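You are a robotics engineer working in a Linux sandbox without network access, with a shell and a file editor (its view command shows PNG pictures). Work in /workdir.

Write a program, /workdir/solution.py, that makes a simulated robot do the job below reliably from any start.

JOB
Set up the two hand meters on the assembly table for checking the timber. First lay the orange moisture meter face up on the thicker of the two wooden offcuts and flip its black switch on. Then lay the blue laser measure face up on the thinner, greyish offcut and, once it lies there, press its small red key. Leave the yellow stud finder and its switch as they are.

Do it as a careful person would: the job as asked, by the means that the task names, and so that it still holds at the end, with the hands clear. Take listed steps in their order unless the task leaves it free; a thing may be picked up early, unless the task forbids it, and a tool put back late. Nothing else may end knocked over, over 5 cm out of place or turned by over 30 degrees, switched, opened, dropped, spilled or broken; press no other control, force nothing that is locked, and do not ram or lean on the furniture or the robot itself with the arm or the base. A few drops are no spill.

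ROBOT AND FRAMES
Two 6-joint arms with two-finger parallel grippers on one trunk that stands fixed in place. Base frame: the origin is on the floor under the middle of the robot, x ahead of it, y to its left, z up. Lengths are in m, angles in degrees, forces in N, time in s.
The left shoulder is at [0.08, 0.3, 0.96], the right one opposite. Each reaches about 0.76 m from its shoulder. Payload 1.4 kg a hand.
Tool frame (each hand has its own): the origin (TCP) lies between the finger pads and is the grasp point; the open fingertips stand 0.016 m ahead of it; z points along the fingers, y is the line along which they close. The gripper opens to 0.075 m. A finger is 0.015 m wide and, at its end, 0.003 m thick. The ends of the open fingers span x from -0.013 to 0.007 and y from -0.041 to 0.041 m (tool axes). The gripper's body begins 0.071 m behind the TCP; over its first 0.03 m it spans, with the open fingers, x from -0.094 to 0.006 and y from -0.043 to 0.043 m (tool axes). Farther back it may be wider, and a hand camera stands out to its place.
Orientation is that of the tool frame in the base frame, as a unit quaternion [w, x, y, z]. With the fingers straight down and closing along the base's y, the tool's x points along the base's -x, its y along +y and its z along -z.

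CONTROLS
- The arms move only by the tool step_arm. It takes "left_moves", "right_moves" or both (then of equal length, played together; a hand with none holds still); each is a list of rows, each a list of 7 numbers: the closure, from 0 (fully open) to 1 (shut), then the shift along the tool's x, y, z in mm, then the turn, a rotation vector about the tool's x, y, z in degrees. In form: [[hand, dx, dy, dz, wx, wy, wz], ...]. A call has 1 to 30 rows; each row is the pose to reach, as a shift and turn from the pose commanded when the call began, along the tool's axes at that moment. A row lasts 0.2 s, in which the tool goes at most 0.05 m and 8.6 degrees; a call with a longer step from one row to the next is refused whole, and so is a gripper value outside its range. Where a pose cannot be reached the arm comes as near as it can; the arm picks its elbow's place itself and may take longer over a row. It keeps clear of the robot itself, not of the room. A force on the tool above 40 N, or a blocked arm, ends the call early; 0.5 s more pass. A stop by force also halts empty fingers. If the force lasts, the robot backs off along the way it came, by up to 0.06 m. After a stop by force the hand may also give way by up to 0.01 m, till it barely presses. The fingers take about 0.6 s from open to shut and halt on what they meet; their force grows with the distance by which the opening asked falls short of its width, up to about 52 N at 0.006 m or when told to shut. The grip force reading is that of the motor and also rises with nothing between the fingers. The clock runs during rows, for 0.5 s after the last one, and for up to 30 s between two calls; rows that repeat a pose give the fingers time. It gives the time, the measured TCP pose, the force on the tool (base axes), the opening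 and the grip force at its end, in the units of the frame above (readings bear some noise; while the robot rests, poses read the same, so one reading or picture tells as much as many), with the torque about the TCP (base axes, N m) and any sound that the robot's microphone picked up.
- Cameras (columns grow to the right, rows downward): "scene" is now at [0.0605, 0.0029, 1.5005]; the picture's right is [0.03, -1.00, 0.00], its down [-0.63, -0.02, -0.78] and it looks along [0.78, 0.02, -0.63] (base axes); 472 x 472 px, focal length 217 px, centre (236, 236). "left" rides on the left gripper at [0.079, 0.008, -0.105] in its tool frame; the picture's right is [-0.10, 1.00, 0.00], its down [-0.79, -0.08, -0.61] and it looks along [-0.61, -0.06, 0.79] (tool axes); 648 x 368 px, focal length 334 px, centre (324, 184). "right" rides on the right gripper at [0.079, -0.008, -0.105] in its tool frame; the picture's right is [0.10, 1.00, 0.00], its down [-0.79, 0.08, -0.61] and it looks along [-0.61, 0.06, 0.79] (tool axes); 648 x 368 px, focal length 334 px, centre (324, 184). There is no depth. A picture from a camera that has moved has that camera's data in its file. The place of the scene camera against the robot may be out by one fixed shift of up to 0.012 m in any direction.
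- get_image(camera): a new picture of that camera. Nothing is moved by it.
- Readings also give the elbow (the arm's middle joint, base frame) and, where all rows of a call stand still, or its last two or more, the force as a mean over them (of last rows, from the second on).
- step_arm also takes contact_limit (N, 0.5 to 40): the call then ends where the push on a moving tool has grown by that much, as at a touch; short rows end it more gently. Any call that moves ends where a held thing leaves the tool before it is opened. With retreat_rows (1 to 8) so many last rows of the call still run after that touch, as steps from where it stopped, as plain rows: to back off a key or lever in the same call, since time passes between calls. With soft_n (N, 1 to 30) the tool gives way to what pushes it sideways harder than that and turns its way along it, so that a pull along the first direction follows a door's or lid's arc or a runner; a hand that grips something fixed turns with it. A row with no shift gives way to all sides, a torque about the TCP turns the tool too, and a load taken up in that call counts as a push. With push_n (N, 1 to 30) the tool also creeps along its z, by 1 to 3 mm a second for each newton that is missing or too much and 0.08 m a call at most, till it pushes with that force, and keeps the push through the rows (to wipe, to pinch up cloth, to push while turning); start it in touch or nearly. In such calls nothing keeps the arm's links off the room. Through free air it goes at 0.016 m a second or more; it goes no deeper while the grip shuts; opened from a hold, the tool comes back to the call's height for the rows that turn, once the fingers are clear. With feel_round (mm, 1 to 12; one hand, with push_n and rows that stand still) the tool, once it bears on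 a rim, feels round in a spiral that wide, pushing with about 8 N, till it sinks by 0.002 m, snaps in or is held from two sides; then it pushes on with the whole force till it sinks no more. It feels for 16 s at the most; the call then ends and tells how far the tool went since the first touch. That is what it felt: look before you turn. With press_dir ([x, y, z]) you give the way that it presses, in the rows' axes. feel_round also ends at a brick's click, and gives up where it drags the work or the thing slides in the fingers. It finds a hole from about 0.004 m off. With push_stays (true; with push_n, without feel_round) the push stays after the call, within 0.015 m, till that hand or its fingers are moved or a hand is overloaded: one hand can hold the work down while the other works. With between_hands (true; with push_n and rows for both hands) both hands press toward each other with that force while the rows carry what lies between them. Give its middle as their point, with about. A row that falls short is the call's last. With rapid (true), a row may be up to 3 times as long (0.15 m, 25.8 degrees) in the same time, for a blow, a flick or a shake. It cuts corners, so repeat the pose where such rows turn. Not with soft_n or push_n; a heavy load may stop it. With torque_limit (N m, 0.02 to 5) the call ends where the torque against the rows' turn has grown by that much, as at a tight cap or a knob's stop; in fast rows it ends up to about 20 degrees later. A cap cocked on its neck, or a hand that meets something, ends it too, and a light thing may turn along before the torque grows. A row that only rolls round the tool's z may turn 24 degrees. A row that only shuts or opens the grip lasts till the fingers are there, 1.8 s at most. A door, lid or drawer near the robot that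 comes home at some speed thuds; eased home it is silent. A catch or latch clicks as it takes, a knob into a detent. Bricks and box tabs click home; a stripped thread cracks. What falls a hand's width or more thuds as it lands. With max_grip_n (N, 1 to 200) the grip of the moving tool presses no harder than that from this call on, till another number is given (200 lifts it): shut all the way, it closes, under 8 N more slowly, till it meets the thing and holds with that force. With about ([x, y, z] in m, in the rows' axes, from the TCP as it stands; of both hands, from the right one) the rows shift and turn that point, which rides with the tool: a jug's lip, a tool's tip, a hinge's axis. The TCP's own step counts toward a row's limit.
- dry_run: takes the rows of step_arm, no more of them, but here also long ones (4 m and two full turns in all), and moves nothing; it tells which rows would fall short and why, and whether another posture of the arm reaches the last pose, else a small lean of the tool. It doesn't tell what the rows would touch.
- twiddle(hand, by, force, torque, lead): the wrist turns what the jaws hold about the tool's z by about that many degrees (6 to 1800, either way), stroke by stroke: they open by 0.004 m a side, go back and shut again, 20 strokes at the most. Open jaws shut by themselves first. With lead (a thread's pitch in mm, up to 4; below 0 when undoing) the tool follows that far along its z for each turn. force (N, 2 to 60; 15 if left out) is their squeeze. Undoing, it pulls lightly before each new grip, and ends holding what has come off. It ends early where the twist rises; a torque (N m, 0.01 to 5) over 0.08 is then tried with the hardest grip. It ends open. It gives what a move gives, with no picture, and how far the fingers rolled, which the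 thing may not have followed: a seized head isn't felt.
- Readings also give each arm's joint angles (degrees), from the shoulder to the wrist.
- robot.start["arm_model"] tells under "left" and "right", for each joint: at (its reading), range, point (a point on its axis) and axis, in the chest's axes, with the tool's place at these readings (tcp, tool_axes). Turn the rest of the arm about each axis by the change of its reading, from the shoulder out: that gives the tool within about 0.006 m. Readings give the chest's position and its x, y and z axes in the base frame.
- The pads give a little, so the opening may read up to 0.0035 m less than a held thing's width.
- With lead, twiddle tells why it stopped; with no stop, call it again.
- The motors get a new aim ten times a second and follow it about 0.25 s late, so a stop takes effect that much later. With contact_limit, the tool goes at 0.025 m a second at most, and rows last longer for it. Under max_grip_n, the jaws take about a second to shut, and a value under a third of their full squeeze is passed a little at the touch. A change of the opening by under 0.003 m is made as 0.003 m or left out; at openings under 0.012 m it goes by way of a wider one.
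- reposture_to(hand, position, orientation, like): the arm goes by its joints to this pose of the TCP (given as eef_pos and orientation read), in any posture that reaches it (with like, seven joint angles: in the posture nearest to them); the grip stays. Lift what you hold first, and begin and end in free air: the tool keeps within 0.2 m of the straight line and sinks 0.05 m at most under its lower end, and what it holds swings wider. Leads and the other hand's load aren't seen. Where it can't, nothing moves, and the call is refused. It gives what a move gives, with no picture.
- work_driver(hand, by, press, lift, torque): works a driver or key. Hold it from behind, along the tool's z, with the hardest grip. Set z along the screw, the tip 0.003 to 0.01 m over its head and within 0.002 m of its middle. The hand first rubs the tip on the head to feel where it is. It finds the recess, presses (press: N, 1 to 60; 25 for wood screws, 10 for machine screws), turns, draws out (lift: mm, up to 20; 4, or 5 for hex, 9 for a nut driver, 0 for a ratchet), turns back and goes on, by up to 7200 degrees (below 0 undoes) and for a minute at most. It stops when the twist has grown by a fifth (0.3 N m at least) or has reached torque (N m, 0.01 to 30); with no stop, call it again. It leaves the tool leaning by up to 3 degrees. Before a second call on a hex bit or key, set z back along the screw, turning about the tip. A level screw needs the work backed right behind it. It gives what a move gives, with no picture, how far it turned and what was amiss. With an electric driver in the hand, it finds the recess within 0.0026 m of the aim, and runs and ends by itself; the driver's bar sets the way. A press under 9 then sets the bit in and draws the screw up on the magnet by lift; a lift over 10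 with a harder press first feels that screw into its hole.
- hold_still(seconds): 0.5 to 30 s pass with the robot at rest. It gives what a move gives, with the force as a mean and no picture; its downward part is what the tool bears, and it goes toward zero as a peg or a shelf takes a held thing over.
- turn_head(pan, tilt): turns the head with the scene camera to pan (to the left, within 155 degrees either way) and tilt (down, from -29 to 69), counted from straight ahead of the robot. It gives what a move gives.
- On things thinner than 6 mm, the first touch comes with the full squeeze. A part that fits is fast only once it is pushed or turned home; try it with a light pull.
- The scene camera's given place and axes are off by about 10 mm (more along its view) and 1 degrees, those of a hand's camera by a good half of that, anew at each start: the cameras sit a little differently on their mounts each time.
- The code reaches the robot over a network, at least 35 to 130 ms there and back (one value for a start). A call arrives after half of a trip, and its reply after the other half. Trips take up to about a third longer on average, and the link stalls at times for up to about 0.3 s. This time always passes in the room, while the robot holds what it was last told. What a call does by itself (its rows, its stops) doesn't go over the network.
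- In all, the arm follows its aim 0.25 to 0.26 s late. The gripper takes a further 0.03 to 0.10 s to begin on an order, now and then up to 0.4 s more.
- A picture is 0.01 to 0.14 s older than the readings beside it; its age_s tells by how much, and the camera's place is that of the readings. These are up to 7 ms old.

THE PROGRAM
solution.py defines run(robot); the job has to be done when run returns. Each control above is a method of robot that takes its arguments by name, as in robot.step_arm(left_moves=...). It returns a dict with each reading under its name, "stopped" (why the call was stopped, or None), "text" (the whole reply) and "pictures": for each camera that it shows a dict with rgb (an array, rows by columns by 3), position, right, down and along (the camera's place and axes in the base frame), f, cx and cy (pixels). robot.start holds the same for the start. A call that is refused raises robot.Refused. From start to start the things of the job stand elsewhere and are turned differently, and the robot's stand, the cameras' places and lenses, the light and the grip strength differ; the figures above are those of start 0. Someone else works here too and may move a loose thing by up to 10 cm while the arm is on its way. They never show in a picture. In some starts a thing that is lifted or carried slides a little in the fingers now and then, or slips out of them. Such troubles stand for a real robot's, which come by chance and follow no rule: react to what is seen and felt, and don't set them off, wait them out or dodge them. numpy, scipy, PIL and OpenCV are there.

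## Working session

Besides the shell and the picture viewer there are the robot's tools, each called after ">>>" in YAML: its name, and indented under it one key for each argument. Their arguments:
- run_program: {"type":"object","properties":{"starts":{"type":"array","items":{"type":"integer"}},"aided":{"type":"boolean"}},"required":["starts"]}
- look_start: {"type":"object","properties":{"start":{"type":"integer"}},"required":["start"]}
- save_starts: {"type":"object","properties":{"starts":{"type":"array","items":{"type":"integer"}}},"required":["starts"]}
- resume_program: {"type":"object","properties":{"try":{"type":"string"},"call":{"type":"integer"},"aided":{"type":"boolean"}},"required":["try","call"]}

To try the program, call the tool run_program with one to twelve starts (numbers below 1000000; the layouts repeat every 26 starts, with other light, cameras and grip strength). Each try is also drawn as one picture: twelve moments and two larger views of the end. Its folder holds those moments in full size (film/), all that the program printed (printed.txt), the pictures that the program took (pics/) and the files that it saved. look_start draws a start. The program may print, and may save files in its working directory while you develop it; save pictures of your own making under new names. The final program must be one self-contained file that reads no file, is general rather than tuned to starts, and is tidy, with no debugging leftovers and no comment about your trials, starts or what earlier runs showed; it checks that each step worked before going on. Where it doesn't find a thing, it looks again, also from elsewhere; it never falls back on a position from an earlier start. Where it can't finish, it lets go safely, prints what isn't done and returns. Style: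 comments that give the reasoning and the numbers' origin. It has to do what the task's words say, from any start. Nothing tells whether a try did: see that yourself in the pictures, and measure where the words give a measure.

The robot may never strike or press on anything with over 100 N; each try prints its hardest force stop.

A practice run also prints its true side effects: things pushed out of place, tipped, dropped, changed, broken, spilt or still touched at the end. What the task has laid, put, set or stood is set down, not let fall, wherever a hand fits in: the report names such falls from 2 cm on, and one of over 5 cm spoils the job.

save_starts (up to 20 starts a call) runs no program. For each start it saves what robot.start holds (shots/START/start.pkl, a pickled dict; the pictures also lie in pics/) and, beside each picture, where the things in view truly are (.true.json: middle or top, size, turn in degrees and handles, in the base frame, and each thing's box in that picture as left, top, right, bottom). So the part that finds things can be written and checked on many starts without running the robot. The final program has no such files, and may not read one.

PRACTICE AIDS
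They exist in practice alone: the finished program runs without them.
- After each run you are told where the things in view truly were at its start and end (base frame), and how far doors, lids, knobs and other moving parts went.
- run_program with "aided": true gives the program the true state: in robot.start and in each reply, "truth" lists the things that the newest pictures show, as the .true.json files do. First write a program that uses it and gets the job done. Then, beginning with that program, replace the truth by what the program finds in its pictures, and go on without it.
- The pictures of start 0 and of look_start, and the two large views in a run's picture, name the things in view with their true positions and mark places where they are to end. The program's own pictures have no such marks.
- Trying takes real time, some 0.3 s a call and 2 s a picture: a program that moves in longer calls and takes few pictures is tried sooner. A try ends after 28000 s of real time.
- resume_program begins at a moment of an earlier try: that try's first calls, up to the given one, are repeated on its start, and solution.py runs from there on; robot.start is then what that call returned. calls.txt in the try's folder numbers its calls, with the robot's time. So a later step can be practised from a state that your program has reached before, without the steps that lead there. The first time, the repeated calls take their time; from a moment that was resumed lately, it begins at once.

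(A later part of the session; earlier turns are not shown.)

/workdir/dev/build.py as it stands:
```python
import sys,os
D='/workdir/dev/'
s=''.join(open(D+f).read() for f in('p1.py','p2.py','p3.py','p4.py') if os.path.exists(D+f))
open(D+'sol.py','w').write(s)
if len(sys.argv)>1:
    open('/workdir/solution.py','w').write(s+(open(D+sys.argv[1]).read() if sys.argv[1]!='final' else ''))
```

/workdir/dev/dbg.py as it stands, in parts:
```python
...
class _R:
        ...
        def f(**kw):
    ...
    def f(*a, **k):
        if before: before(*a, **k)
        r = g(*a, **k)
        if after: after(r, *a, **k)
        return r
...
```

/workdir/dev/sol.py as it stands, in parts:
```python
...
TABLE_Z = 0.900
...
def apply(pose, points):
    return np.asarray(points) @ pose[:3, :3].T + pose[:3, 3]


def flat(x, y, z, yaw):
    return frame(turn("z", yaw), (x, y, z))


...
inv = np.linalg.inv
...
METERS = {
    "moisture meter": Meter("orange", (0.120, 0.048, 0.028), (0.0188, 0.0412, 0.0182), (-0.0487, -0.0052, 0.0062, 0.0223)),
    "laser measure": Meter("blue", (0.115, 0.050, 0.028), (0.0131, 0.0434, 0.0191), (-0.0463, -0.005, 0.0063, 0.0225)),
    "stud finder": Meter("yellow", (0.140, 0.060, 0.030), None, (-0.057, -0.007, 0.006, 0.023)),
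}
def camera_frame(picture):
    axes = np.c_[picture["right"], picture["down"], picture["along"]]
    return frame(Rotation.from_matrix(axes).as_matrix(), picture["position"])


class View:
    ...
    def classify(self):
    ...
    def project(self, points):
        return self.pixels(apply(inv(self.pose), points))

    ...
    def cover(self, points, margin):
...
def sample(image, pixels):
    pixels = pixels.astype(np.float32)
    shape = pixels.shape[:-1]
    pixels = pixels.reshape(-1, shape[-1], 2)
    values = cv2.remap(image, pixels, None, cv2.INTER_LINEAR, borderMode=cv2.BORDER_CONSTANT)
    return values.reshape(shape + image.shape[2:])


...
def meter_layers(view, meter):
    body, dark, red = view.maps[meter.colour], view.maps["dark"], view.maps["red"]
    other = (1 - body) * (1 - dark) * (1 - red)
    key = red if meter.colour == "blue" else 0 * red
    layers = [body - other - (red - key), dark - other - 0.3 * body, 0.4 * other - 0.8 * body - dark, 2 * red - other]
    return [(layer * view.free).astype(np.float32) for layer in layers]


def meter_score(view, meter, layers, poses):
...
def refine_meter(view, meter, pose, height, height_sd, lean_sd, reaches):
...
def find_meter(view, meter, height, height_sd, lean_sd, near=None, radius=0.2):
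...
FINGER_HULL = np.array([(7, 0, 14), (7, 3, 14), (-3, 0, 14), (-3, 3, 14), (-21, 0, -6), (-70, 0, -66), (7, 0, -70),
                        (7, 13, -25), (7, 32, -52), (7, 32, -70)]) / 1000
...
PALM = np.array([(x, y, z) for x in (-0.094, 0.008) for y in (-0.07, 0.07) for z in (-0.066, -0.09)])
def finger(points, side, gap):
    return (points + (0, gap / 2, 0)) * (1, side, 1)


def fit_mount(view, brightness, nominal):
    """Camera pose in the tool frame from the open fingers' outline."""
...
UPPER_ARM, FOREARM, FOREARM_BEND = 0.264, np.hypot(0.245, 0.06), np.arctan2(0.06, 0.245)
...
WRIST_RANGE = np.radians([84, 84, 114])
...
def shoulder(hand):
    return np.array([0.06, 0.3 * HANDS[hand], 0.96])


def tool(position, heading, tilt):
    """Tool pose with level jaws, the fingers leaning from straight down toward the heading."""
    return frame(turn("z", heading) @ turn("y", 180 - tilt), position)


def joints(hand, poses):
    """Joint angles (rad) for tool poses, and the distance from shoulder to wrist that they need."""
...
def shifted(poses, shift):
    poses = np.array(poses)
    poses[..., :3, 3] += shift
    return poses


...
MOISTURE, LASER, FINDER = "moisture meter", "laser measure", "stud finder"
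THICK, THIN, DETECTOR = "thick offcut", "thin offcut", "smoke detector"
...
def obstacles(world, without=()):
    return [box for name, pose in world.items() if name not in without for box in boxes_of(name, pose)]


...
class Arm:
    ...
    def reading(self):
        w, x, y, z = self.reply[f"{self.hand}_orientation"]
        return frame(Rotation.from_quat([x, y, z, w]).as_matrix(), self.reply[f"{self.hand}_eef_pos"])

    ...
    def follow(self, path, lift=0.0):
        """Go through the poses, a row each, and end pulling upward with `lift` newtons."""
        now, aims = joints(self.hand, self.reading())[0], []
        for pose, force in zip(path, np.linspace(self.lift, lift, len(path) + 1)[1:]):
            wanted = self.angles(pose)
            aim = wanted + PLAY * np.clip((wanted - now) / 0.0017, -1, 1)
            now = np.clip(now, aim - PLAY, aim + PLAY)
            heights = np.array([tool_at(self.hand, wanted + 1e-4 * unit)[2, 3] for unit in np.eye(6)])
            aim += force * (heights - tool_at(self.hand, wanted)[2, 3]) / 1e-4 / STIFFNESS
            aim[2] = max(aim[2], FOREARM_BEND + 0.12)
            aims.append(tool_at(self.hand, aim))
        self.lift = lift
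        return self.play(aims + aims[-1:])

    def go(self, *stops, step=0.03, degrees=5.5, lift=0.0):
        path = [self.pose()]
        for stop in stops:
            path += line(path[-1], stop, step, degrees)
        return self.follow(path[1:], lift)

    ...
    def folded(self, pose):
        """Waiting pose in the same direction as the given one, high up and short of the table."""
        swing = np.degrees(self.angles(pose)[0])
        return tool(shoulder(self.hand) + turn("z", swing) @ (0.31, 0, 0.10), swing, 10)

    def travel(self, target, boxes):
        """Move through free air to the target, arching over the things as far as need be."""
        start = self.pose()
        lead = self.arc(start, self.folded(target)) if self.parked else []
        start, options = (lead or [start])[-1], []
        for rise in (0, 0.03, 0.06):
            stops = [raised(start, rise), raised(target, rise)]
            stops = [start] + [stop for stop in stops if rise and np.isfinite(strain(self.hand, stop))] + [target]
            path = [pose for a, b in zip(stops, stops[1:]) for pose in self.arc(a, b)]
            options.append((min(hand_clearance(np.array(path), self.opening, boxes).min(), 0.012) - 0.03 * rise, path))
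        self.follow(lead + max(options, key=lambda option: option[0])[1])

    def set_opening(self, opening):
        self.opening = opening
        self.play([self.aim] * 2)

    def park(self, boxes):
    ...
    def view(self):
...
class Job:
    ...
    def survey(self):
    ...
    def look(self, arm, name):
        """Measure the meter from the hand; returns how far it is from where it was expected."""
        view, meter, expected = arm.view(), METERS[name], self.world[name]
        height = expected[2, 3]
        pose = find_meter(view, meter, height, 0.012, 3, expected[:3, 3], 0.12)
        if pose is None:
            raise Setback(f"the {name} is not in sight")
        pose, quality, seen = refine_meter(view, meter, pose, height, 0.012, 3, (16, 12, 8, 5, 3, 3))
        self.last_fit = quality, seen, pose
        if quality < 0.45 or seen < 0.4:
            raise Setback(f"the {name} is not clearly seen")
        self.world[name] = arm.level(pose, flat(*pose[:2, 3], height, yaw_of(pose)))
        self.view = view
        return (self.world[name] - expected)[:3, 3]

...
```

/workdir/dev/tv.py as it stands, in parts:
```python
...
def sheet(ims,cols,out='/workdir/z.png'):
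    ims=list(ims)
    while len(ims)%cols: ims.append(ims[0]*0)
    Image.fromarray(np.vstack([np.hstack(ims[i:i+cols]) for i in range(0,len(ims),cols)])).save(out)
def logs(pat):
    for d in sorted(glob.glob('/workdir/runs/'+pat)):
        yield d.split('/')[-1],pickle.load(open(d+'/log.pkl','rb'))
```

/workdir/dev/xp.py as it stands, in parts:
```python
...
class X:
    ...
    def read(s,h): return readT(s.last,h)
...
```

>>> run_program:
  starts: [200,201]
  aided: true

```text
start 200: the program crashed; ended at 251 s after 107 calls; force stops 0; side effects: damp meter is still touched; picture: runs/018_start200/film.png
truly, at the start (base frame, m): moisture meter middle [0.527, 0.078, 0.914], turned 93.0 degrees; stud offcut middle [0.58, -0.043, 0.919], turned 0.0 degrees; moisture meter switch middle [0.559, 0.079, 0.939], turned to -0.0 degrees (shut 0.0, open 50.0); laser measure middle [0.545, 0.184, 0.914], turned -120.0 degrees; floor plank offcut middle [0.54, 0.335, 0.91], turned 164.0 degrees; stud finder middle [0.725, 0.203, 0.915], turned -11.0 degrees; smoke detector test button middle [0.578, -0.193, 0.94], slid to -0.0 (shut 0.0, open 0.004); smoke detector middle [0.61, -0.193, 0.918], turned -90.0 degrees; wire nut middle [0.536, -0.287, 0.687], turned -73.0 degrees; wire nut middle [0.537, -0.325, 0.687], turned -104.0 degrees; nine volt battery middle [0.571, -0.481, 0.908], turned -70.0 degrees; smoke detector battery cover middle [0.634, -0.193, 0.939], turned to -0.0 degrees (shut 0.0, open 110.0); dry cell middle [0.557, -0.166, 0.681], turned -89.0 degrees; batteries drawer middle [0.654, -0.2, 0.7], slid to 0.0 (shut 0.0, open 0.34); dry cell middle [0.558, -0.093, 0.681], turned -87.0 degrees; dry cell middle [0.558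, -0.023, 0.681], turned -86.0 degrees
truly, at the end (base frame, m): moisture meter middle [0.556, -0.047, 0.952], turned 88.0 degrees; stud offcut middle [0.58, -0.043, 0.919], turned 0.0 degrees; laser measure middle [0.545, 0.184, 0.914], turned -120.0 degrees; floor plank offcut middle [0.54, 0.335, 0.91], turned 164.0 degrees; stud finder middle [0.725, 0.203, 0.915], turned -11.0 degrees; new bulb middle [0.85, -0.08, 0.983], turned -90.0 degrees; blackened bulb middle [0.85, 0.1, 1.013], turned -90.0 degrees; spare lamp holder middle [0.85, -0.08, 0.925], turned -90.0 degrees; smoke detector battery cover middle [0.634, -0.193, 0.939], turned to -0.0 degrees (shut 0.0, open 110.0); smoke detector test button middle [0.578, -0.193, 0.94], slid to -0.0 (shut 0.0, open 0.004); smoke detector middle [0.61, -0.193, 0.918], turned -90.0 degrees; nine volt battery middle [0.571, -0.481, 0.908], turned -70.0 degrees; bulb test board cord middle [0.958, 0.229, 0.923]; tape measure middle [1.08, -0.1, 0.933], turned -60.0 degrees; batteries drawer middle [0.654, -0.2, 0.7], slid to 0.0 (shut 0.0, open 0.34); bar clamp middle [1.056, -0.375, 0.912], turned -82.0 degrees
truly, parts that move: moisture meter switch turns from 0 (shut) to 50 (open) degrees: -0 at the start, -0 to 0.5 on the way, -0 at the end; smoke detector test button slides from 0 (shut) to 4 (open) mm: -0 at the start, -0 to -0 on the way, -0 at the end; smoke detector battery cover turns from 0 (shut) to 110 (open) degrees: -0 at the start, -0 to -0 on the way, -0 at the end; batteries drawer slides from 0 (shut) to 340 (open) mm: 0 at the start, 0 to 0 on the way, 0 at the end; laser measure m button slides from 0 (shut) to 4 (open) mm: -0 at the start, -0 to -0 on the way, -0 at the end; stud finder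 switch turns from 0 (shut) to 50 (open) degrees: -0 at the start, -0 to -0 on the way, -0 at the end; bulb test board switch turns from 0 (shut) to 50 (open) degrees: -0 at the start, -0 to -0 on the way, -0 at the end
stopped in row 5 (right hand): the held thing left the tool; the commanded pose is now the measured one
the moisture meter is not clearly seen
the moisture meter is not clearly seen
the moisture meter is not clearly seen
the moisture meter is not clearly seen
the moisture meter is not clearly seen
the moisture meter is not in sight
Traceback (most recent call last):
  File "solution.py", line 1151, in run
    try: _run(_R(robot))
         ~~~~^^^^^^^^^^^
  File "solution.py", line 1094, in run
    job.survey()
    ~~~~~~~~~~^^
  File "solution.py", line 1125, in f
    r = g(*a, **k)
  File "solution.py", line 886, in survey
    arm.park(obstacles(self.world))
    ~~~~~~~~^^^^^^^^^^^^^^^^^^^^^^^
  File "solution.py", line 840, in park
    self.follow(self.arc(self.pose(), tool((0.24, 0.47 * side, 1.0), 45 * side, 0)))
    ~~~~~~~~~~~^^^^^^^^^^^^^^^^^^^^^^^^^^^^^^^^^^^^^^^^^^^^^^^^^^^^^^^^^^^^^^^^^^^^^
  File "solution.py", line 1125, in f
    r = g(*a, **k)
  File "solution.py", line 797, in follow
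    return self.play(aims + aims[-1:])
           ~~~~~~~~~^^^^^^^^^^^^^^^^^^
  File "solution.py", line 782, in play
    raise Setback(self.reply["stopped"])
<run_path>.Setback: stopped in row 8 (left hand): the arm was blocked (forearm on something outside); the commanded pose is now the measured one

start 201: the program ran to its end; ended at 186 s after 75 calls; force stops 0; side effects: none; picture: runs/018_start201/film.png
truly, at the start (base frame, m): moisture meter middle [0.567, 0.047, 0.914], turned -90.0 degrees; stud offcut middle [0.584, -0.055, 0.919], turned -4.0 degrees; laser measure middle [0.525, 0.144, 0.914], turned 122.0 degrees; floor plank offcut middle [0.639, 0.288, 0.91], turned -4.0 degrees; stud finder middle [0.793, 0.183, 0.915], turned 88.0 degrees; smoke detector test button middle [0.578, -0.233, 0.94], slid to -0.0 (shut 0.0, open 0.004); smoke detector middle [0.61, -0.233, 0.918], turned -90.0 degrees; smoke detector battery cover middle [0.634, -0.233, 0.939], turned to -0.0 degrees (shut 0.0, open 110.0); wire nut middle [0.537, -0.375, 0.687], turned -104.0 degrees; dry cell middle [0.557, -0.216, 0.681], turned -89.0 degrees; dry cell middle [0.558, -0.143, 0.681], turned -87.0 degrees; dust cloth middle [0.624, 0.499, 0.902], its own corners [[0.494, 0.616, 0.901], [0.505, 0.377, 0.902], [0.747, 0.387, 0.901], [0.735, 0.622, 0.901]], 100% lying open; batteries drawer middle [0.654, -0.25, 0.7], slid to 0.0 (shut 0.0, open 0.34); dry cell middle [0.558, -0.073, 0.681], turned -86.0 degrees; magnetic catch middle [0.572, 0.644, 0.68], turned -96.0 degrees
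truly, at the end (base frame, m): moisture meter middle [0.583, -0.052, 0.952], turned -96.0 degrees; stud offcut middle [0.584, -0.055, 0.919], turned -4.0 degrees; laser measure middle [0.525, 0.144, 0.914], turned 122.0 degrees; floor plank offcut middle [0.639, 0.288, 0.91], turned -4.0 degrees; stud finder middle [0.793, 0.183, 0.915], turned 88.0 degrees; nine volt battery middle [0.571, -0.531, 0.908], turned -70.0 degrees; smoke detector middle [0.61, -0.233, 0.918], turned -90.0 degrees; dust cloth middle [0.624, 0.499, 0.902], its own corners [[0.494, 0.616, 0.901], [0.505, 0.377, 0.902], [0.747, 0.387, 0.901], [0.735, 0.622, 0.901]], 100% lying open; smoke detector battery cover middle [0.634, -0.233, 0.939], turned to -0.0 degrees (shut 0.0, open 110.0)
truly, parts that move: smoke detector test button slides from 0 (shut) to 4 (open) mm: -0 at the start, -0 to -0 on the way, -0 at the end; smoke detector battery cover turns from 0 (shut) to 110 (open) degrees: -0 at the start, -0 to -0 on the way, -0 at the end; batteries drawer slides from 0 (shut) to 340 (open) mm: 0 at the start, 0 to 0 on the way, 0 at the end; moisture meter switch turns from 0 (shut) to 50 (open) degrees: -0 at the start, -0 to -0 on the way, -0 at the end; laser measure m button slides from 0 (shut) to 4 (open) mm: -0 at the start, -0 to -0 on the way, -0 at the end; stud finder switch turns from 0 (shut) to 50 (open) degrees: -0 at the start, -0 to -0 on the way, -0 at the end; bulb test board switch turns from 0 (shut) to 50 (open) degrees: -0 at the start, -0 to -0 on the way, -0 at the end
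the moisture meter has been moved
the moisture meter is not clearly seen
the moisture meter is not clearly seen
the moisture meter is not clearly seen
the moisture meter is not clearly seen
the moisture meter is not clearly seen
the moisture meter is not clearly seen
```

```bash
cd /workdir; head -62 runs/018_start200/log.txt | cut -c1-170; tail -32 runs/018_start200/log.txt | cut -c1-170
```

```text
      #1 l go<park n3 lift 0.0 miss [-0.1 -0.3  0.1] D 0.393 gap 75.0
      #2 l park<survey n8 lift 0.0 miss [-0.9  1.9 -0.8] D 0.389 gap 75.0
      #3 r go<park n4 lift 0.0 miss [0.2 1.1 2.3] D 0.394 gap 75.0
      #4 r park<survey n8 lift 0.0 miss [-0.5 -1.2 -0. ] D 0.390 gap 75.0
    offcut q 0.65 seen 1.00 (0.578 -0.041 0.894 y179 up 0)
    offcut q 0.70 seen 1.00 (0.536 0.342 0.903 y163 up 0)
SURVEY #6 shift [0. 0. 0.] 
   moist (0.530 0.084 0.900 y-178 up 0) T[0.527 0.078 0.914 y-177 t0] 
   laser (0.543 0.190 0.900 y-29 up 0) T[0.545 0.184 0.914 y-30 t0] 
   stud  (0.719 0.206 0.900 y78 up 0) T[0.725 0.203 0.915 y79 t0] 
   thick (0.572 -0.041 0.900 y179 up 0) T[0.580 -0.043 0.919 y0 t0] 
   thin  (0.539 0.343 0.900 y163 up 0) T[0.540 0.335 0.910 y164 t0]
  plan cost 2.8 right [180.   0.  52.   0.] skew 0 gap 75 goal (0.572 -0.041 0.938 y179 up 0)
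      #7 r travel<come_up n21 lift 0.0 miss [1.2 0.6 0. ] D 0.477 gap 75.0
    fit #8 q 0.82 seen 1.00 (0.539 0.081 0.908 y-176 up 2)
    look (0.534 0.082 0.900 y-176 up 0) T[0.527 0.078 0.914 y-177 t0] E [-0.  -0.  -4.6] [0.5 2.2 0. ]
  plan cost 2.9 right [180.   0.  52.   0.] skew 0 gap 75 goal (0.564 -0.042 0.938 y179 up 0)
  >> pick
      #9 r travel<line_up n7 lift 0.0 miss [-0.1  0.1 -2.6] D 0.461 gap 75.0
    fit #10 q 0.56 seen 1.00 (0.532 0.085 0.902 y-178 up 3)
    look (0.535 0.085 0.900 y-178 up 0) T[0.527 0.078 0.914 y-177 t0] E [ 1.6 -0.  -8.6] [ 0.9 -1.7  0.6]
      #11 r go<line_up n1 lift 0.0 miss [-0.8 -0.  -1.1] D 0.479 gap 75.0
    fit #12 q 0.83 seen 1.00 (0.536 0.083 0.903 y-177 up 3)
    look (0.533 0.083 0.900 y-177 up 0) T[0.527 0.078 0.914 y-177 t0] E [ 1.1  0.  -8.3] [0.2 1.3 0.5]
      #13 r go<pick n6 lift 0.0 miss [ 1.2 -0.1  0.5] D 0.480 gap 75.0
      #14 grip 39 -> 47.7
  >> carry
      !! 15 stopped in row 5 (right hand): the held thing left the tool; the commanded pose is now the measured one []
SETBACK #15 stopped in row 5 (right hand): the held thing left the tool; the commanded pose is now the measured one T[0.527 0.078 0.914 y-177 t0] T[0.545 0.184 0.914 y-30
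      #16 grip 75 -> 75.0
      #17 r go<withdraw n4 lift 0.0 miss [-1.5 -0.2 -3. ] D 0.478 gap 75.0
      #18 r travel<park n11 lift 0.0 miss [-1.7 -0.6  1.1] D 0.456 gap 75.0
      #19 r park<survey n17 lift 0.0 miss [-0.6 -1.2  0.7] D 0.395 gap 75.0
    offcut q 0.67 seen 1.00 (0.582 -0.042 0.895 y180 up 0)
    offcut q 0.70 seen 1.00 (0.541 0.340 0.904 y163 up 0)
SURVEY #21 shift [ 4.5 -1.3  0. ] 
   moist (0.524 0.077 0.900 y-177 up 0) T[0.517 0.072 0.914 y-177 t0] 
   laser (0.547 0.188 0.900 y-30 up 0) T[0.545 0.184 0.914 y-30 t0] 
   stud  (0.723 0.204 0.900 y78 up 0) T[0.725 0.203 0.915 y79 t0] 
   thick (0.577 -0.042 0.900 y180 up 0) T[0.580 -0.043 0.919 y0 t0] 
   thin  (0.544 0.342 0.900 y163 up 0) T[0.540 0.335 0.910 y164 t0]
  plan cost 2.5 right [180.  10.  46.   0.] skew 0 gap 75 goal (0.564 -0.042 0.938 y180 up 0)
      #22 r travel<come_up n21 lift 0.0 miss [1.3 0.9 0.2] D 0.491 gap 75.0
    fit #23 q 0.81 seen 1.00 (0.525 0.073 0.897 y-176 up 2)
    look (0.523 0.076 0.900 y-176 up 0) T[0.517 0.072 0.914 y-177 t0] E [-1.3 -1.  -4.6] [0.8 2.1 0.5]
  plan cost 2.4 right [180.   0.  46.   0.] skew 0 gap 75 goal (0.563 -0.042 0.938 y180 up 0)
  >> pick
      #24 r travel<line_up n7 lift 0.0 miss [-0.7  0.6 -3.2] D 0.479 gap 75.0
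    fit #25 q 0.89 seen 1.00 (0.520 0.081 0.904 y-176 up 1)
    look (0.520 0.080 0.900 y-176 up 0) T[0.517 0.072 0.914 y-177 t0] E [-0.3 -0.1 -8.2] [0.5 1.5 0.9]
      #26 r go<line_up n1 lift 0.0 miss [-1.7 -0.3 -1.1] D 0.481 gap 75.0
    fit #27 q 0.47 seen 0.35 (0.453 0.077 0.892 y178 up 3)
SETBACK #27 the moisture meter is not clearly seen T[0.517 0.072 0.914 y-177 t0] T[0.545 0.184 0.914 y-30 t0]
      #28 grip 75 -> 75.0
      #29 r go<withdraw n4 lift 0.0 miss [-1.7  0.9 -1.8] D 0.481 gap 75.0
      #30 r travel<park n11 lift 0.0 miss [-1.3 -1.5  0.8] D 0.455 gap 75.0
      #31 r park<survey n17 lift 0.0 miss [1.  0.  0.3] D 0.395 gap 75.0
    offcut q 0.66 seen 1.00 (0.580 -0.043 0.895 y180 up 0)
    offcut q 0.70 seen 1.00 (0.541 0.340 0.902 y163 up 0)
SURVEY #33 shift [ 3.6 -1.6  0. ] 
   moist (0.523 0.076 0.900 y-177 up 0) T[0.517 0.072 0.914 y-177 t0] 
   laser (0.546 0.188 0.900 y-29 up 0) T[0.545 0.184 0.914 y-30 t0] 
   thin  (0.518 0.346 0.900 y163 up 0) T[0.540 0.335 0.910 y164 t0]
  plan cost 5.4 left [180.  10.  46.   0.] skew 0 gap 75 goal (0.503 0.336 0.938 y163 up 0)
      #87 l travel<come_up n21 lift 0.0 miss [52.8  7.4  8.9] D 0.513 gap 75.0
    fit #88 q 0.83 seen 0.74 (0.569 -0.045 0.901 y-179 up 0)
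    look (0.569 -0.045 0.900 y-179 up 0) T[0.557 -0.045 0.952 y179 t0] E [  2.1  -2.8 -39.6] [ 4.8 -2.   0.3]
  plan cost 5.9 left [180.   0.  52.   0.] skew 0 gap 75 goal (0.502 0.333 0.938 y163 up 0)
  >> pick
      #89 l travel<line_up n5 lift 0.0 miss [67.2 17.3  8.9] D 0.484 gap 75.0
    fit #90 q 0.67 seen 0.53 (0.583 -0.047 0.903 y-178 up 1)
    look (0.584 -0.046 0.900 y-178 up 0) T[0.557 -0.045 0.952 y179 t0] E [ 16.2  -0.9 -38.9] [5.7 0.6 2. ]
      #91 l go<line_up n4 lift 0.0 miss [64.1 23.2  5.3] D 0.495 gap 75.0
    fit #92 q 0.79 seen 0.38 (0.582 -0.047 0.900 y-178 up 0)
SETBACK #92 the moisture meter is not clearly seen T[0.557 -0.045 0.952 y179 t0] T[0.545 0.184 0.914 y-30 t0]
      #93 grip 75 -> 75.0
      #94 l go<withdraw n4 lift 0.0 miss [58.4 21.3  5.9] D 0.504 gap 75.0
      #95 l travel<park n14 lift 0.0 miss [326.7 -82.1 -30.2] D 0.516 gap 75.0
      #97 l park<survey n17 lift 0.0 miss [ 441.6 -273.1  111.3] D 0.513 gap 75.0
    offcut q 0.38 seen 1.00 (0.507 0.336 0.895 y163 up 0)
    offcut q 0.62 seen 1.00 (0.517 0.343 0.900 y164 up 0)
SURVEY #99 shift [-22.6   0.4   0. ] 
   moist (0.569 -0.045 0.900 y177 up 0) T[0.557 -0.045 0.952 y179 t0] 
   laser (0.999 -0.211 0.900 y-11 up 0) T[0.545 0.184 0.914 y-30 t0] 
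   stud  (0.721 0.191 0.900 y126 up 0) T[0.725 0.203 0.915 y79 t0] 
   thick (0.503 0.333 0.900 y163 up 0) T[0.580 -0.043 0.919 y0 t0] 
   thin  (0.518 0.343 0.900 y164 up 0) T[0.540 0.335 0.910 y164 t0]
  plan cost 5.4 left [180.  10.  46.   0.] skew 0 gap 75 goal (0.503 0.333 0.938 y163 up 0)
      #101 l travel<come_up n30 lift 0.0 miss [227.  157.3 120. ] D 0.515 gap 75.0
SETBACK #102 the moisture meter is not in sight T[0.557 -0.045 0.952 y179 t0] T[0.545 0.184 0.914 y-30 t0]
      #103 grip 75 -> 75.0
      #105 l travel<park n24 lift 0.0 miss [ 342.7 -244.5  -48. ] D 0.513 gap 75.0
      !! 107 stopped in row 8 (left hand): the arm was blocked (forearm on something outside); the commanded pose is now the measured one []
END cpu 81
```

View /workdir/runs/018_start200/film.png

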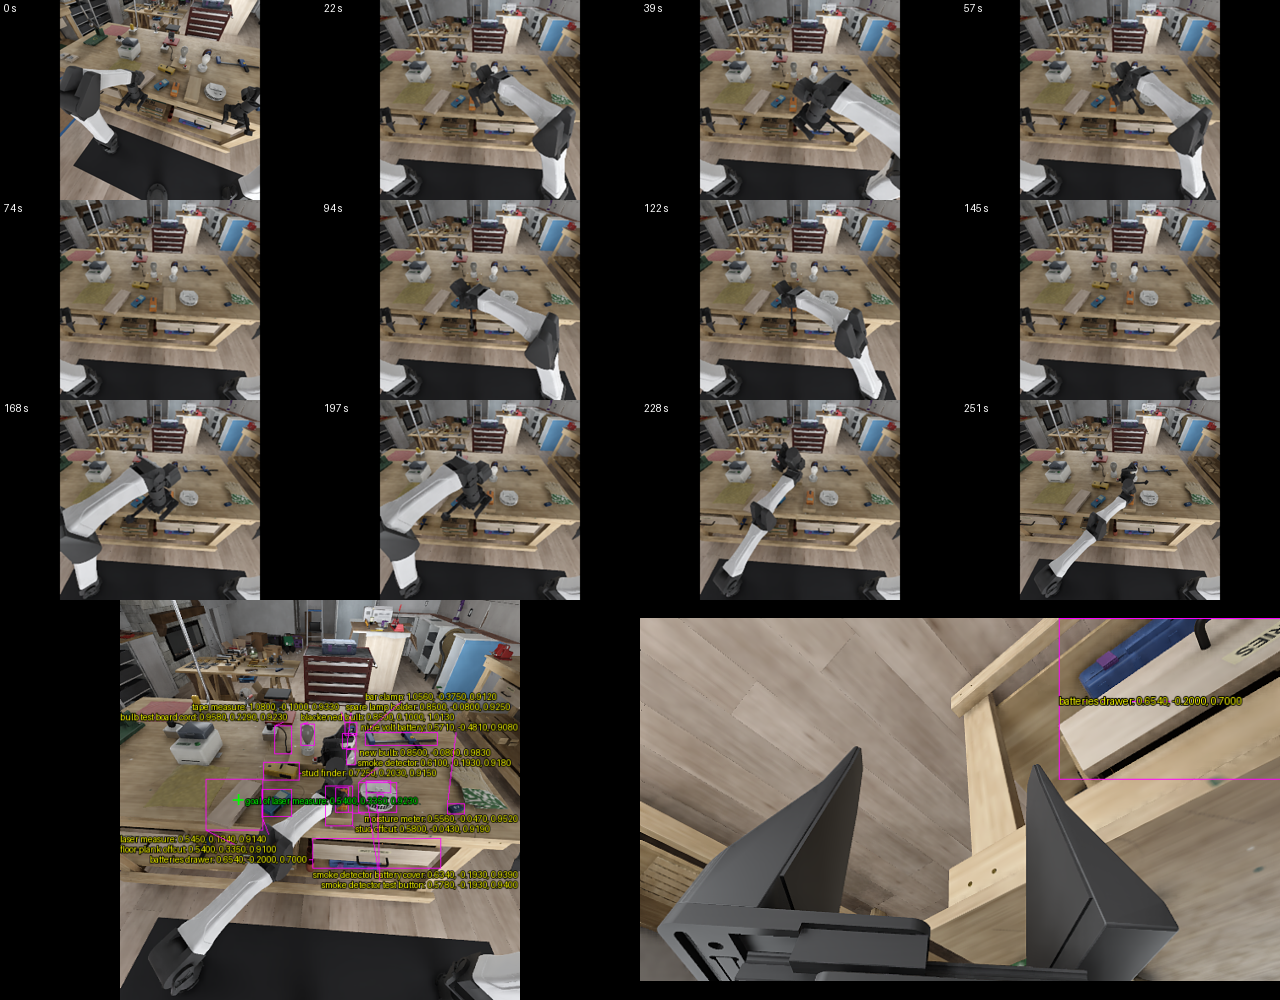

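```bash
cd /workdir; grep -n "miss" runs/018_start200/log.txt | sed -n '18,50p' | cut -c1-120; grep -v "miss\|grip\|^   [lst]" runs/018_start201/log.txt | sed -n '1,45p' | cut -c1-170
```

```text
67:      #34 r travel<come_up n21 lift 0.0 miss [1.9 2.3 1.5] D 0.492 gap 75.0
72:      #36 r travel<line_up n7 lift 0.0 miss [-1.2  0.4 -1.8] D 0.477 gap 75.0
76:      #39 r go<withdraw n4 lift 0.0 miss [-0.7  2.8  2.7] D 0.476 gap 75.0
77:      #40 r travel<park n11 lift 0.0 miss [-1.2 -0.6  1. ] D 0.454 gap 75.0
78:      #41 r park<survey n17 lift 0.0 miss [ 0.1 -0.4  0.2] D 0.393 gap 75.0
88:      #44 r travel<come_up n21 lift 0.0 miss [2.8 2.2 0.5] D 0.490 gap 75.0
93:      #46 r travel<line_up n7 lift 0.0 miss [-1.2  0.9 -4. ] D 0.481 gap 75.0
96:      #48 r go<line_up n1 lift 0.0 miss [-0.6 -0.4 -7.1] D 0.479 gap 75.0
99:      #50 r go<line_up n1 lift 0.0 miss [-0.5 -0.1 -2.5] D 0.480 gap 75.0
102:      #52 r go<pick n6 lift 0.0 miss [0.1 0.8 1. ] D 0.492 gap 75.0
105:      #54 r go<carry n4 lift 1.3 miss [-1.8  0.5 -3.4] D 0.502 gap 47.7
106:      #56 r go<carry n7 lift 1.3 miss [-0.6 -1.4 -4.4] D 0.469 gap 47.7
107:      #58 r go<carry n3 lift 1.3 miss [-0.1  1.   4.6] D 0.467 gap 47.7
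108:      #59 r carry<f n3 lift -2.0 miss [-0.9  1.1  3.9] D 0.467 gap 47.7
109:      #60 r carry<f n2 lift 0.0 miss [-0.7  0.4  1. ] D 0.467 gap 47.7
111:      #62 r go<withdraw n4 lift 0.0 miss [-0.7  0.8 -0.9] D 0.457 gap 65.7
112:      #63 r travel<park n9 lift 0.0 miss [-1.3 -1.6 -0.9] D 0.456 gap 65.7
113:      #64 r park<survey n14 lift 0.0 miss [-0.3 -0.2  0.1] D 0.395 gap 74.7
123:      #67 l travel<come_up n21 lift 0.0 miss [-0.2 -0.8 -4. ] D 0.481 gap 75.0
128:      #69 l travel<line_up n6 lift 0.0 miss [-2.4  1.4 -9.1] D 0.479 gap 75.0
132:      #72 l go<withdraw n4 lift 0.0 miss [-1.2  0.2 -3.8] D 0.482 gap 75.0
133:      #73 l travel<park n10 lift 0.0 miss [ 40.6 -23.9 -17.9] D 0.484 gap 75.0
134:      #74 l park<survey n15 lift 0.0 miss [-18.7 -35.4 -30.2] D 0.364 gap 75.0
144:      #77 l travel<come_up n21 lift 0.0 miss [49.4  6.5  6.6] D 0.507 gap 75.0
149:      #79 l travel<line_up n5 lift 0.0 miss [65.3 19.2 15.6] D 0.482 gap 75.0
153:      #82 l go<withdraw n4 lift 0.0 miss [58.  19.5  9.3] D 0.492 gap 75.0
154:      #83 l travel<park n14 lift 0.0 miss [ 36.7 -17.5 -20.6] D 0.482 gap 75.0
155:      #84 l park<survey n14 lift 0.0 miss [-18.1 -34.7 -29.9] D 0.365 gap 75.0
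165:      #87 l travel<come_up n21 lift 0.0 miss [52.8  7.4  8.9] D 0.513 gap 75.0
170:      #89 l travel<line_up n5 lift 0.0 miss [67.2 17.3  8.9] D 0.484 gap 75.0
173:      #91 l go<line_up n4 lift 0.0 miss [64.1 23.2  5.3] D 0.495 gap 75.0
177:      #94 l go<withdraw n4 lift 0.0 miss [58.4 21.3  5.9] D 0.504 gap 75.0
178:      #95 l travel<park n14 lift 0.0 miss [326.7 -82.1 -30.2] D 0.516 gap 75.0
    offcut q 0.62 seen 1.00 (0.577 -0.068 0.903 y176 up 0)
    offcut q 0.71 seen 1.00 (0.640 0.277 0.901 y-4 up 0)
SURVEY #6 shift [0. 0. 0.] 
   moist (0.561 0.034 0.900 y-0 up 0) T[0.567 0.047 0.914 y0 t0] 
  plan cost 2.7 right [  0. -10.  46.   0.] skew 0 gap 62 goal (0.580 -0.069 0.938 y-4 up 0)
    fit #8 q 0.82 seen 1.00 (0.561 0.052 0.908 y2 up 2)
    look (0.557 0.052 0.900 y2 up 0) T[0.567 0.047 0.914 y0 t0] E [ 0.  -0.  -4.9] [-0.   1.8  0. ]
  plan cost 2.9 right [  0. -10.  46.   0.] skew 0 gap 62 goal (0.576 -0.051 0.938 y-4 up 0)
  >> pick
    fit #10 q 0.77 seen 1.00 (0.559 0.053 0.900 y3 up 1)
    look (0.559 0.052 0.900 y3 up 0) T[0.567 0.047 0.914 y0 t0] E [ 1.4 -0.  -4.8] [0.  1.4 0.2]
  >> carry
    offcut q 0.27 seen 1.00 (0.654 -0.409 0.899 y90 up 0)
    offcut q 0.71 seen 0.96 (0.637 0.293 0.900 y-4 up 0)
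SURVEY #25 shift [-3.9 17.2  0. ] 
   moist (0.612 -0.053 0.901 y-6 up 0) T[0.583 -0.052 0.952 y-6 t0] 
  plan cost 9.1 right [ 0.  0. 46.  0.] skew 0 gap 75 goal (0.653 -0.408 0.938 y-0 up 0)
    fit #27 q 0.88 seen 1.00 (0.575 -0.049 0.937 y-3 up 1)
    look (0.574 -0.048 0.901 y-3 up 0) T[0.583 -0.052 0.952 y-6 t0] E [  0.3   0.1 -41.3] [0.6 1.9 0.3]
SETBACK #27 the moisture meter has been moved T[0.583 -0.052 0.952 y-6 t0] T[0.525 0.144 0.914 y-148 t0]
    offcut q 0.28 seen 1.00 (0.654 -0.412 0.897 y90 up 0)
    offcut q 0.70 seen 0.96 (0.634 0.292 0.902 y-3 up 0)
SURVEY #33 shift [-3.9 17.2  0. ] 
   moist (0.612 -0.053 0.900 y-6 up 0) T[0.583 -0.052 0.952 y-6 t0] 
  plan cost 9.1 right [ 0.  0. 46.  0.] skew 0 gap 75 goal (0.652 -0.411 0.938 y0 up 0)
    fit #35 q 0.91 seen 0.38 (0.580 -0.050 0.901 y-3 up 0)
SETBACK #35 the moisture meter is not clearly seen T[0.583 -0.052 0.952 y-6 t0] T[0.525 0.144 0.914 y-148 t0]
    offcut q 0.28 seen 1.00 (0.654 -0.412 0.898 y90 up 0)
    offcut q 0.71 seen 0.96 (0.637 0.293 0.900 y-4 up 0)
SURVEY #40 shift [-3.9 17.2  0. ] 
   moist (0.612 -0.053 0.901 y-6 up 0) T[0.583 -0.052 0.952 y-6 t0] 
  plan cost 9.1 right [ 0.  0. 46.  0.] skew 0 gap 75 goal (0.651 -0.411 0.938 y0 up 0)
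    fit #42 q 0.91 seen 0.37 (0.581 -0.050 0.901 y-3 up 0)
SETBACK #42 the moisture meter is not clearly seen T[0.583 -0.052 0.952 y-6 t0] T[0.525 0.144 0.914 y-148 t0]
    offcut q 0.26 seen 1.00 (0.654 -0.409 0.899 y90 up 0)
    offcut q 0.71 seen 0.96 (0.638 0.294 0.899 y-4 up 0)
SURVEY #47 shift [-3.9 17.2  0. ] 
   moist (0.612 -0.053 0.901 y-5 up 0) T[0.583 -0.052 0.952 y-6 t0] 
  plan cost 9.1 right [ 0.  0. 46.  0.] skew 0 gap 75 goal (0.653 -0.408 0.938 y-0 up 0)
    fit #49 q 0.95 seen 0.40 (0.580 -0.050 0.901 y-3 up 0)
SETBACK #49 the moisture meter is not clearly seen T[0.583 -0.052 0.952 y-6 t0] T[0.525 0.144 0.914 y-148 t0]
    offcut q 0.27 seen 1.00 (0.654 -0.409 0.899 y90 up 0)
    offcut q 0.70 seen 0.96 (0.637 0.293 0.900 y-4 up 0)
SURVEY #54 shift [-3.9 17.2  0. ] 
   moist (0.612 -0.053 0.901 y-5 up 0) T[0.583 -0.052 0.952 y-6 t0] 
```

```bash
cd /workdir/dev; cat > rec.py <<'EOF'
from sol import *
import pickle,glob,sys,time
from tv import objT,draw,sheet
from PIL import Image
np.set_printoptions(precision=3,suppress=True,linewidth=170)
NM={'moisture meter':MOISTURE,'laser measure':LASER,'stud finder':FINDER,'stud offcut':THICK,'floor plank offcut':THIN,'smoke detector':DETECTOR}
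def pics(pat):
    for d in sorted(glob.glob('/workdir/runs/'+pat)):
        try: start,R=pickle.load(open(d+'/rec.pkl','rb'))
        except FileNotFoundError: continue
        tr={}
        for n,k,kw,r,st in R:
            if k=='get_image':
                tr=dict(tr);tr.update({NM.get(t['name'],t['name']):t for t in r.get('truth') or []})
                yield dict(run=d.split('/')[-1],n=n,cam=kw['camera'],pic=r['pictures'][kw['camera']],tr=tr,**st)
def mkview(e):
    if e['cam']=='scene': v=View(e['pic'],shifted(camera_frame(e['pic']),e['shift']))
    else:
        a=e['arm'];M=a['mount']
        if M is None:
            v=View(e['pic'],camera_frame(e['pic']));M=fit_mount(v,v.logs.mean(2),inv(a['reading'])@v.pose)[0]
        v=View(e['pic'],a['pose']@M)
        for p in(finger(FINGER_HULL,-1,a['gap']),finger(FINGER_HULL,1,a['gap']),PALM): v.cover(apply(a['pose'],p),3)
    v.classify();return v
def up(im): return np.ascontiguousarray(im[::-1,::-1])
EOF
cat > t25.py <<'EOF'
from rec import *
ims=[];S=[]
for e in pics('018*'):
    if 'carry' in e['who']: ims.append(up(e['pic']['rgb']))
    if e['cam']=='scene' and (e['run'][-3:],e['n']) in(('200',66),('201',25)):
        v=mkview(e);X,Y=np.meshgrid(np.linspace(.8,.432,368),np.linspace(.3,-.348,648),indexing='ij')
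        S.append(sample(v.rgb,v.project(np.stack([X,Y,0*X+.938],-1))).astype(np.uint8))
sheet(ims+S,2)
EOF
python3 t25.py
```

```text
(no output)
```

View /workdir/z.png

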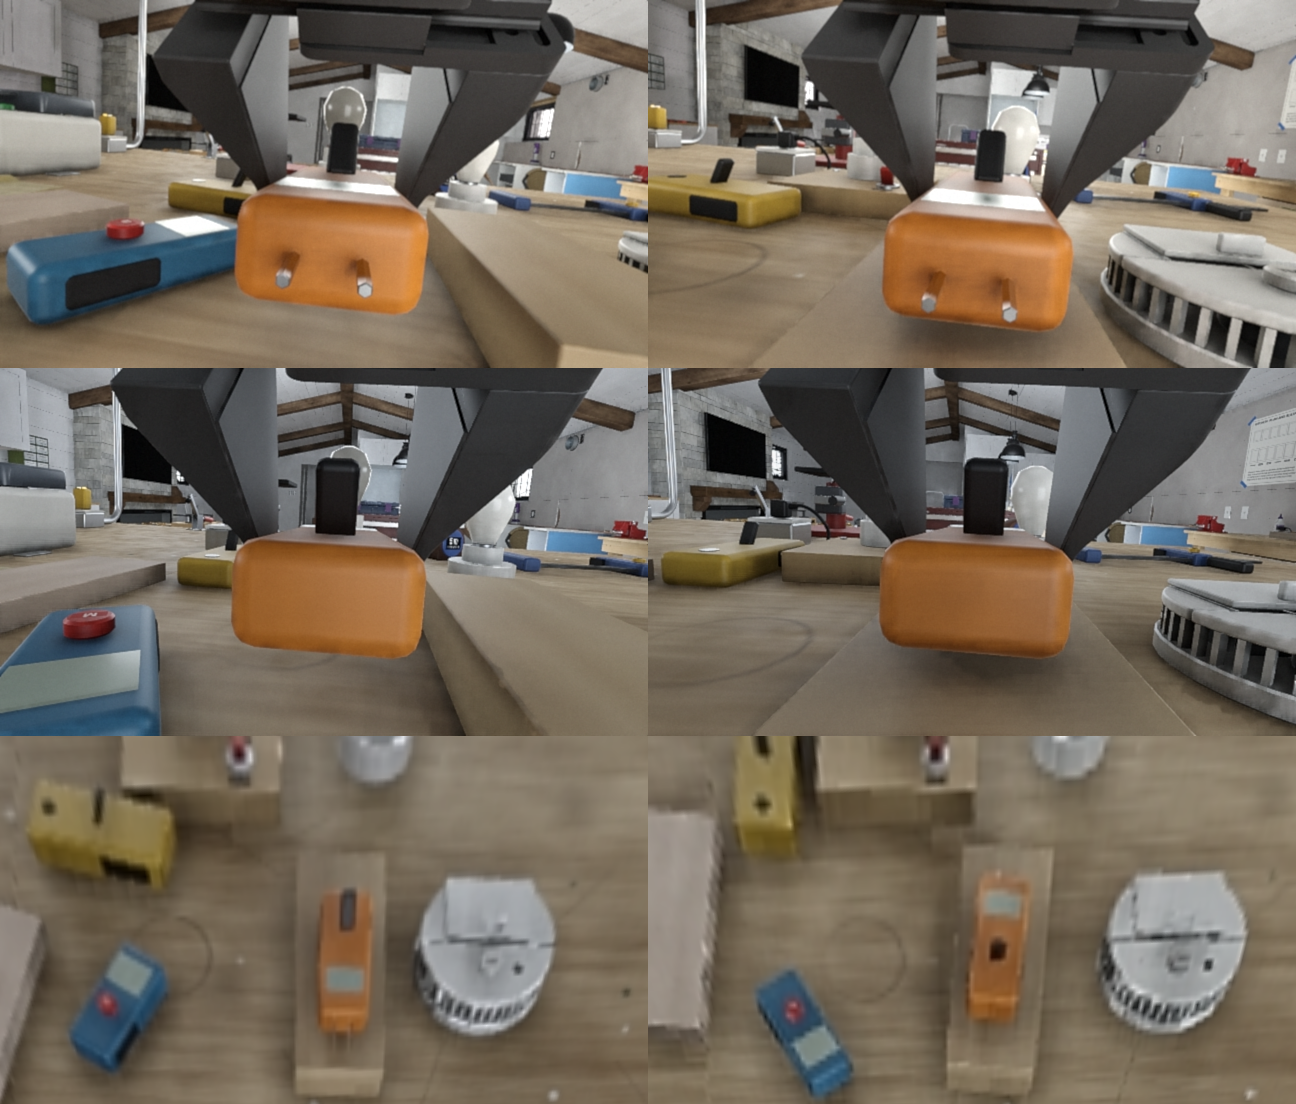

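```bash
cd /workdir/dev; python3 - <<'EOF'
from sol import *
for z,t in((.10,10),(.14,10),(.10,20),(.10,25)):
    q,D=joints('left',tool(shoulder('left')+[.31,0,z],0,t));print(z,t,np.degrees(q).round(),D)
s=open('p4.py').read()
s=s.replace("""            aim[2] = max(aim[2], FOREARM_BEND + 0.12)
""","""            aim[2], aim[3:] = max(aim[2], FOREARM_BEND + 0.12), aim[3:].clip(-WRIST_RANGE - 0.03, WRIST_RANGE + 0.03)
""")
s=s.replace("(0.31, 0, 0.10), swing, 10)","(0.31, 0, 0.10), swing, 20)")
s=s.replace("""        self.follow(lead + max(options, key=lambda option: option[0])[1])
""","""        self.follow(lead + max(options, key=lambda option: option[0])[1])
        if np.linalg.norm((self.pose() - target)[:3, 3]) > 0.02:
            self.aim = self.reading()
            self.go(target)
""")
a=s.index("        view, meter, expected = arm.view()");b=s.index("        if quality < 0.45")
s=s[:a]+'''        view, meter, expected = arm.view(), METERS[name], self.world[name]
        height = expected[2, 3]
        starts = [expected, find_meter(view, meter, height, 0.012, 3, expected[:3, 3], 0.12)]
        fits = [refine_meter(view, meter, start, height, 0.012, 3, (16, 12, 8, 5, 3, 3)) for start in starts if start is not None]
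        scores = meter_score(view, meter, meter_layers(view, meter), np.array([fit[0] for fit in fits]))
        pose, quality, seen = fits[np.argmax(scores)]
'''+s[b:]
s=s.replace("if quality < 0.45 or seen < 0.4:","if quality < 0.4 or seen < 0.3:")
s=s.replace("""    job.survey()
""","""    for arm in job.arms.values():
        arm.park(obstacles(job.world))
""")
open('p4.py','w').write(s)
open('dbg2.py','w').write(open('dbg.py').read()+'''
def find_offcut(view, offcut, *a):
    n = THICK if offcut.height > .03 else THIN; t = _TR[n]; f = _TR[FINDER]
    P = find_meter(view, METERS[FINDER], TABLE_Z, .002, 1, np.array(f['centre']), .1)
    g = _TR[LASER]; Q = find_meter(view, METERS[LASER], g['centre'][2] - .014, .002, 1, np.array(g['centre']), .1)
    d = (Q[:3, 3] - g['centre']) if Q is not None and g['tilt'] < 5 else _J[0].__dict__.get('_d', np.zeros(3)); _J[0]._d = d
    return flat(t['centre'][0] + d[0], t['centre'][1] + d[1], .9, t['yaw']), 1, 1
_rr = run
def run(robot):
    _rr(robot)
''')
s=open('dbg2.py').read()
s=s.replace("g = _TR[LASER]; Q = find_meter(view,","g = _TR[LASER]; view = View({'rgb': view.rgb, 'f': view.f, 'cx': view.centre[0] + .5, 'cy': view.centre[1] + .5}, view.pose); view.classify(); Q = find_meter(view,").replace("    P = find_meter(view, METERS[FINDER], TABLE_Z, .002, 1, np.array(f['centre']), .1)\n","").replace("; f = _TR[FINDER]","")
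open('dbg2.py','w').write(s)
EOF
python3 build.py dbg2.py
```

```text
0.1 10 [ 0. 12. 72. 86.  0.  0.] 0.4511854467023029
0.14 10 [ 0. 17. 55. 98.  0.  0.] 0.48240179637440295
0.1 20 [ 0.  2. 84. 74.  0.  0.] 0.4222129022694845
0.1 25 [ 0. -3. 90. 68.  0.  0.] 0.4065504397508711
```

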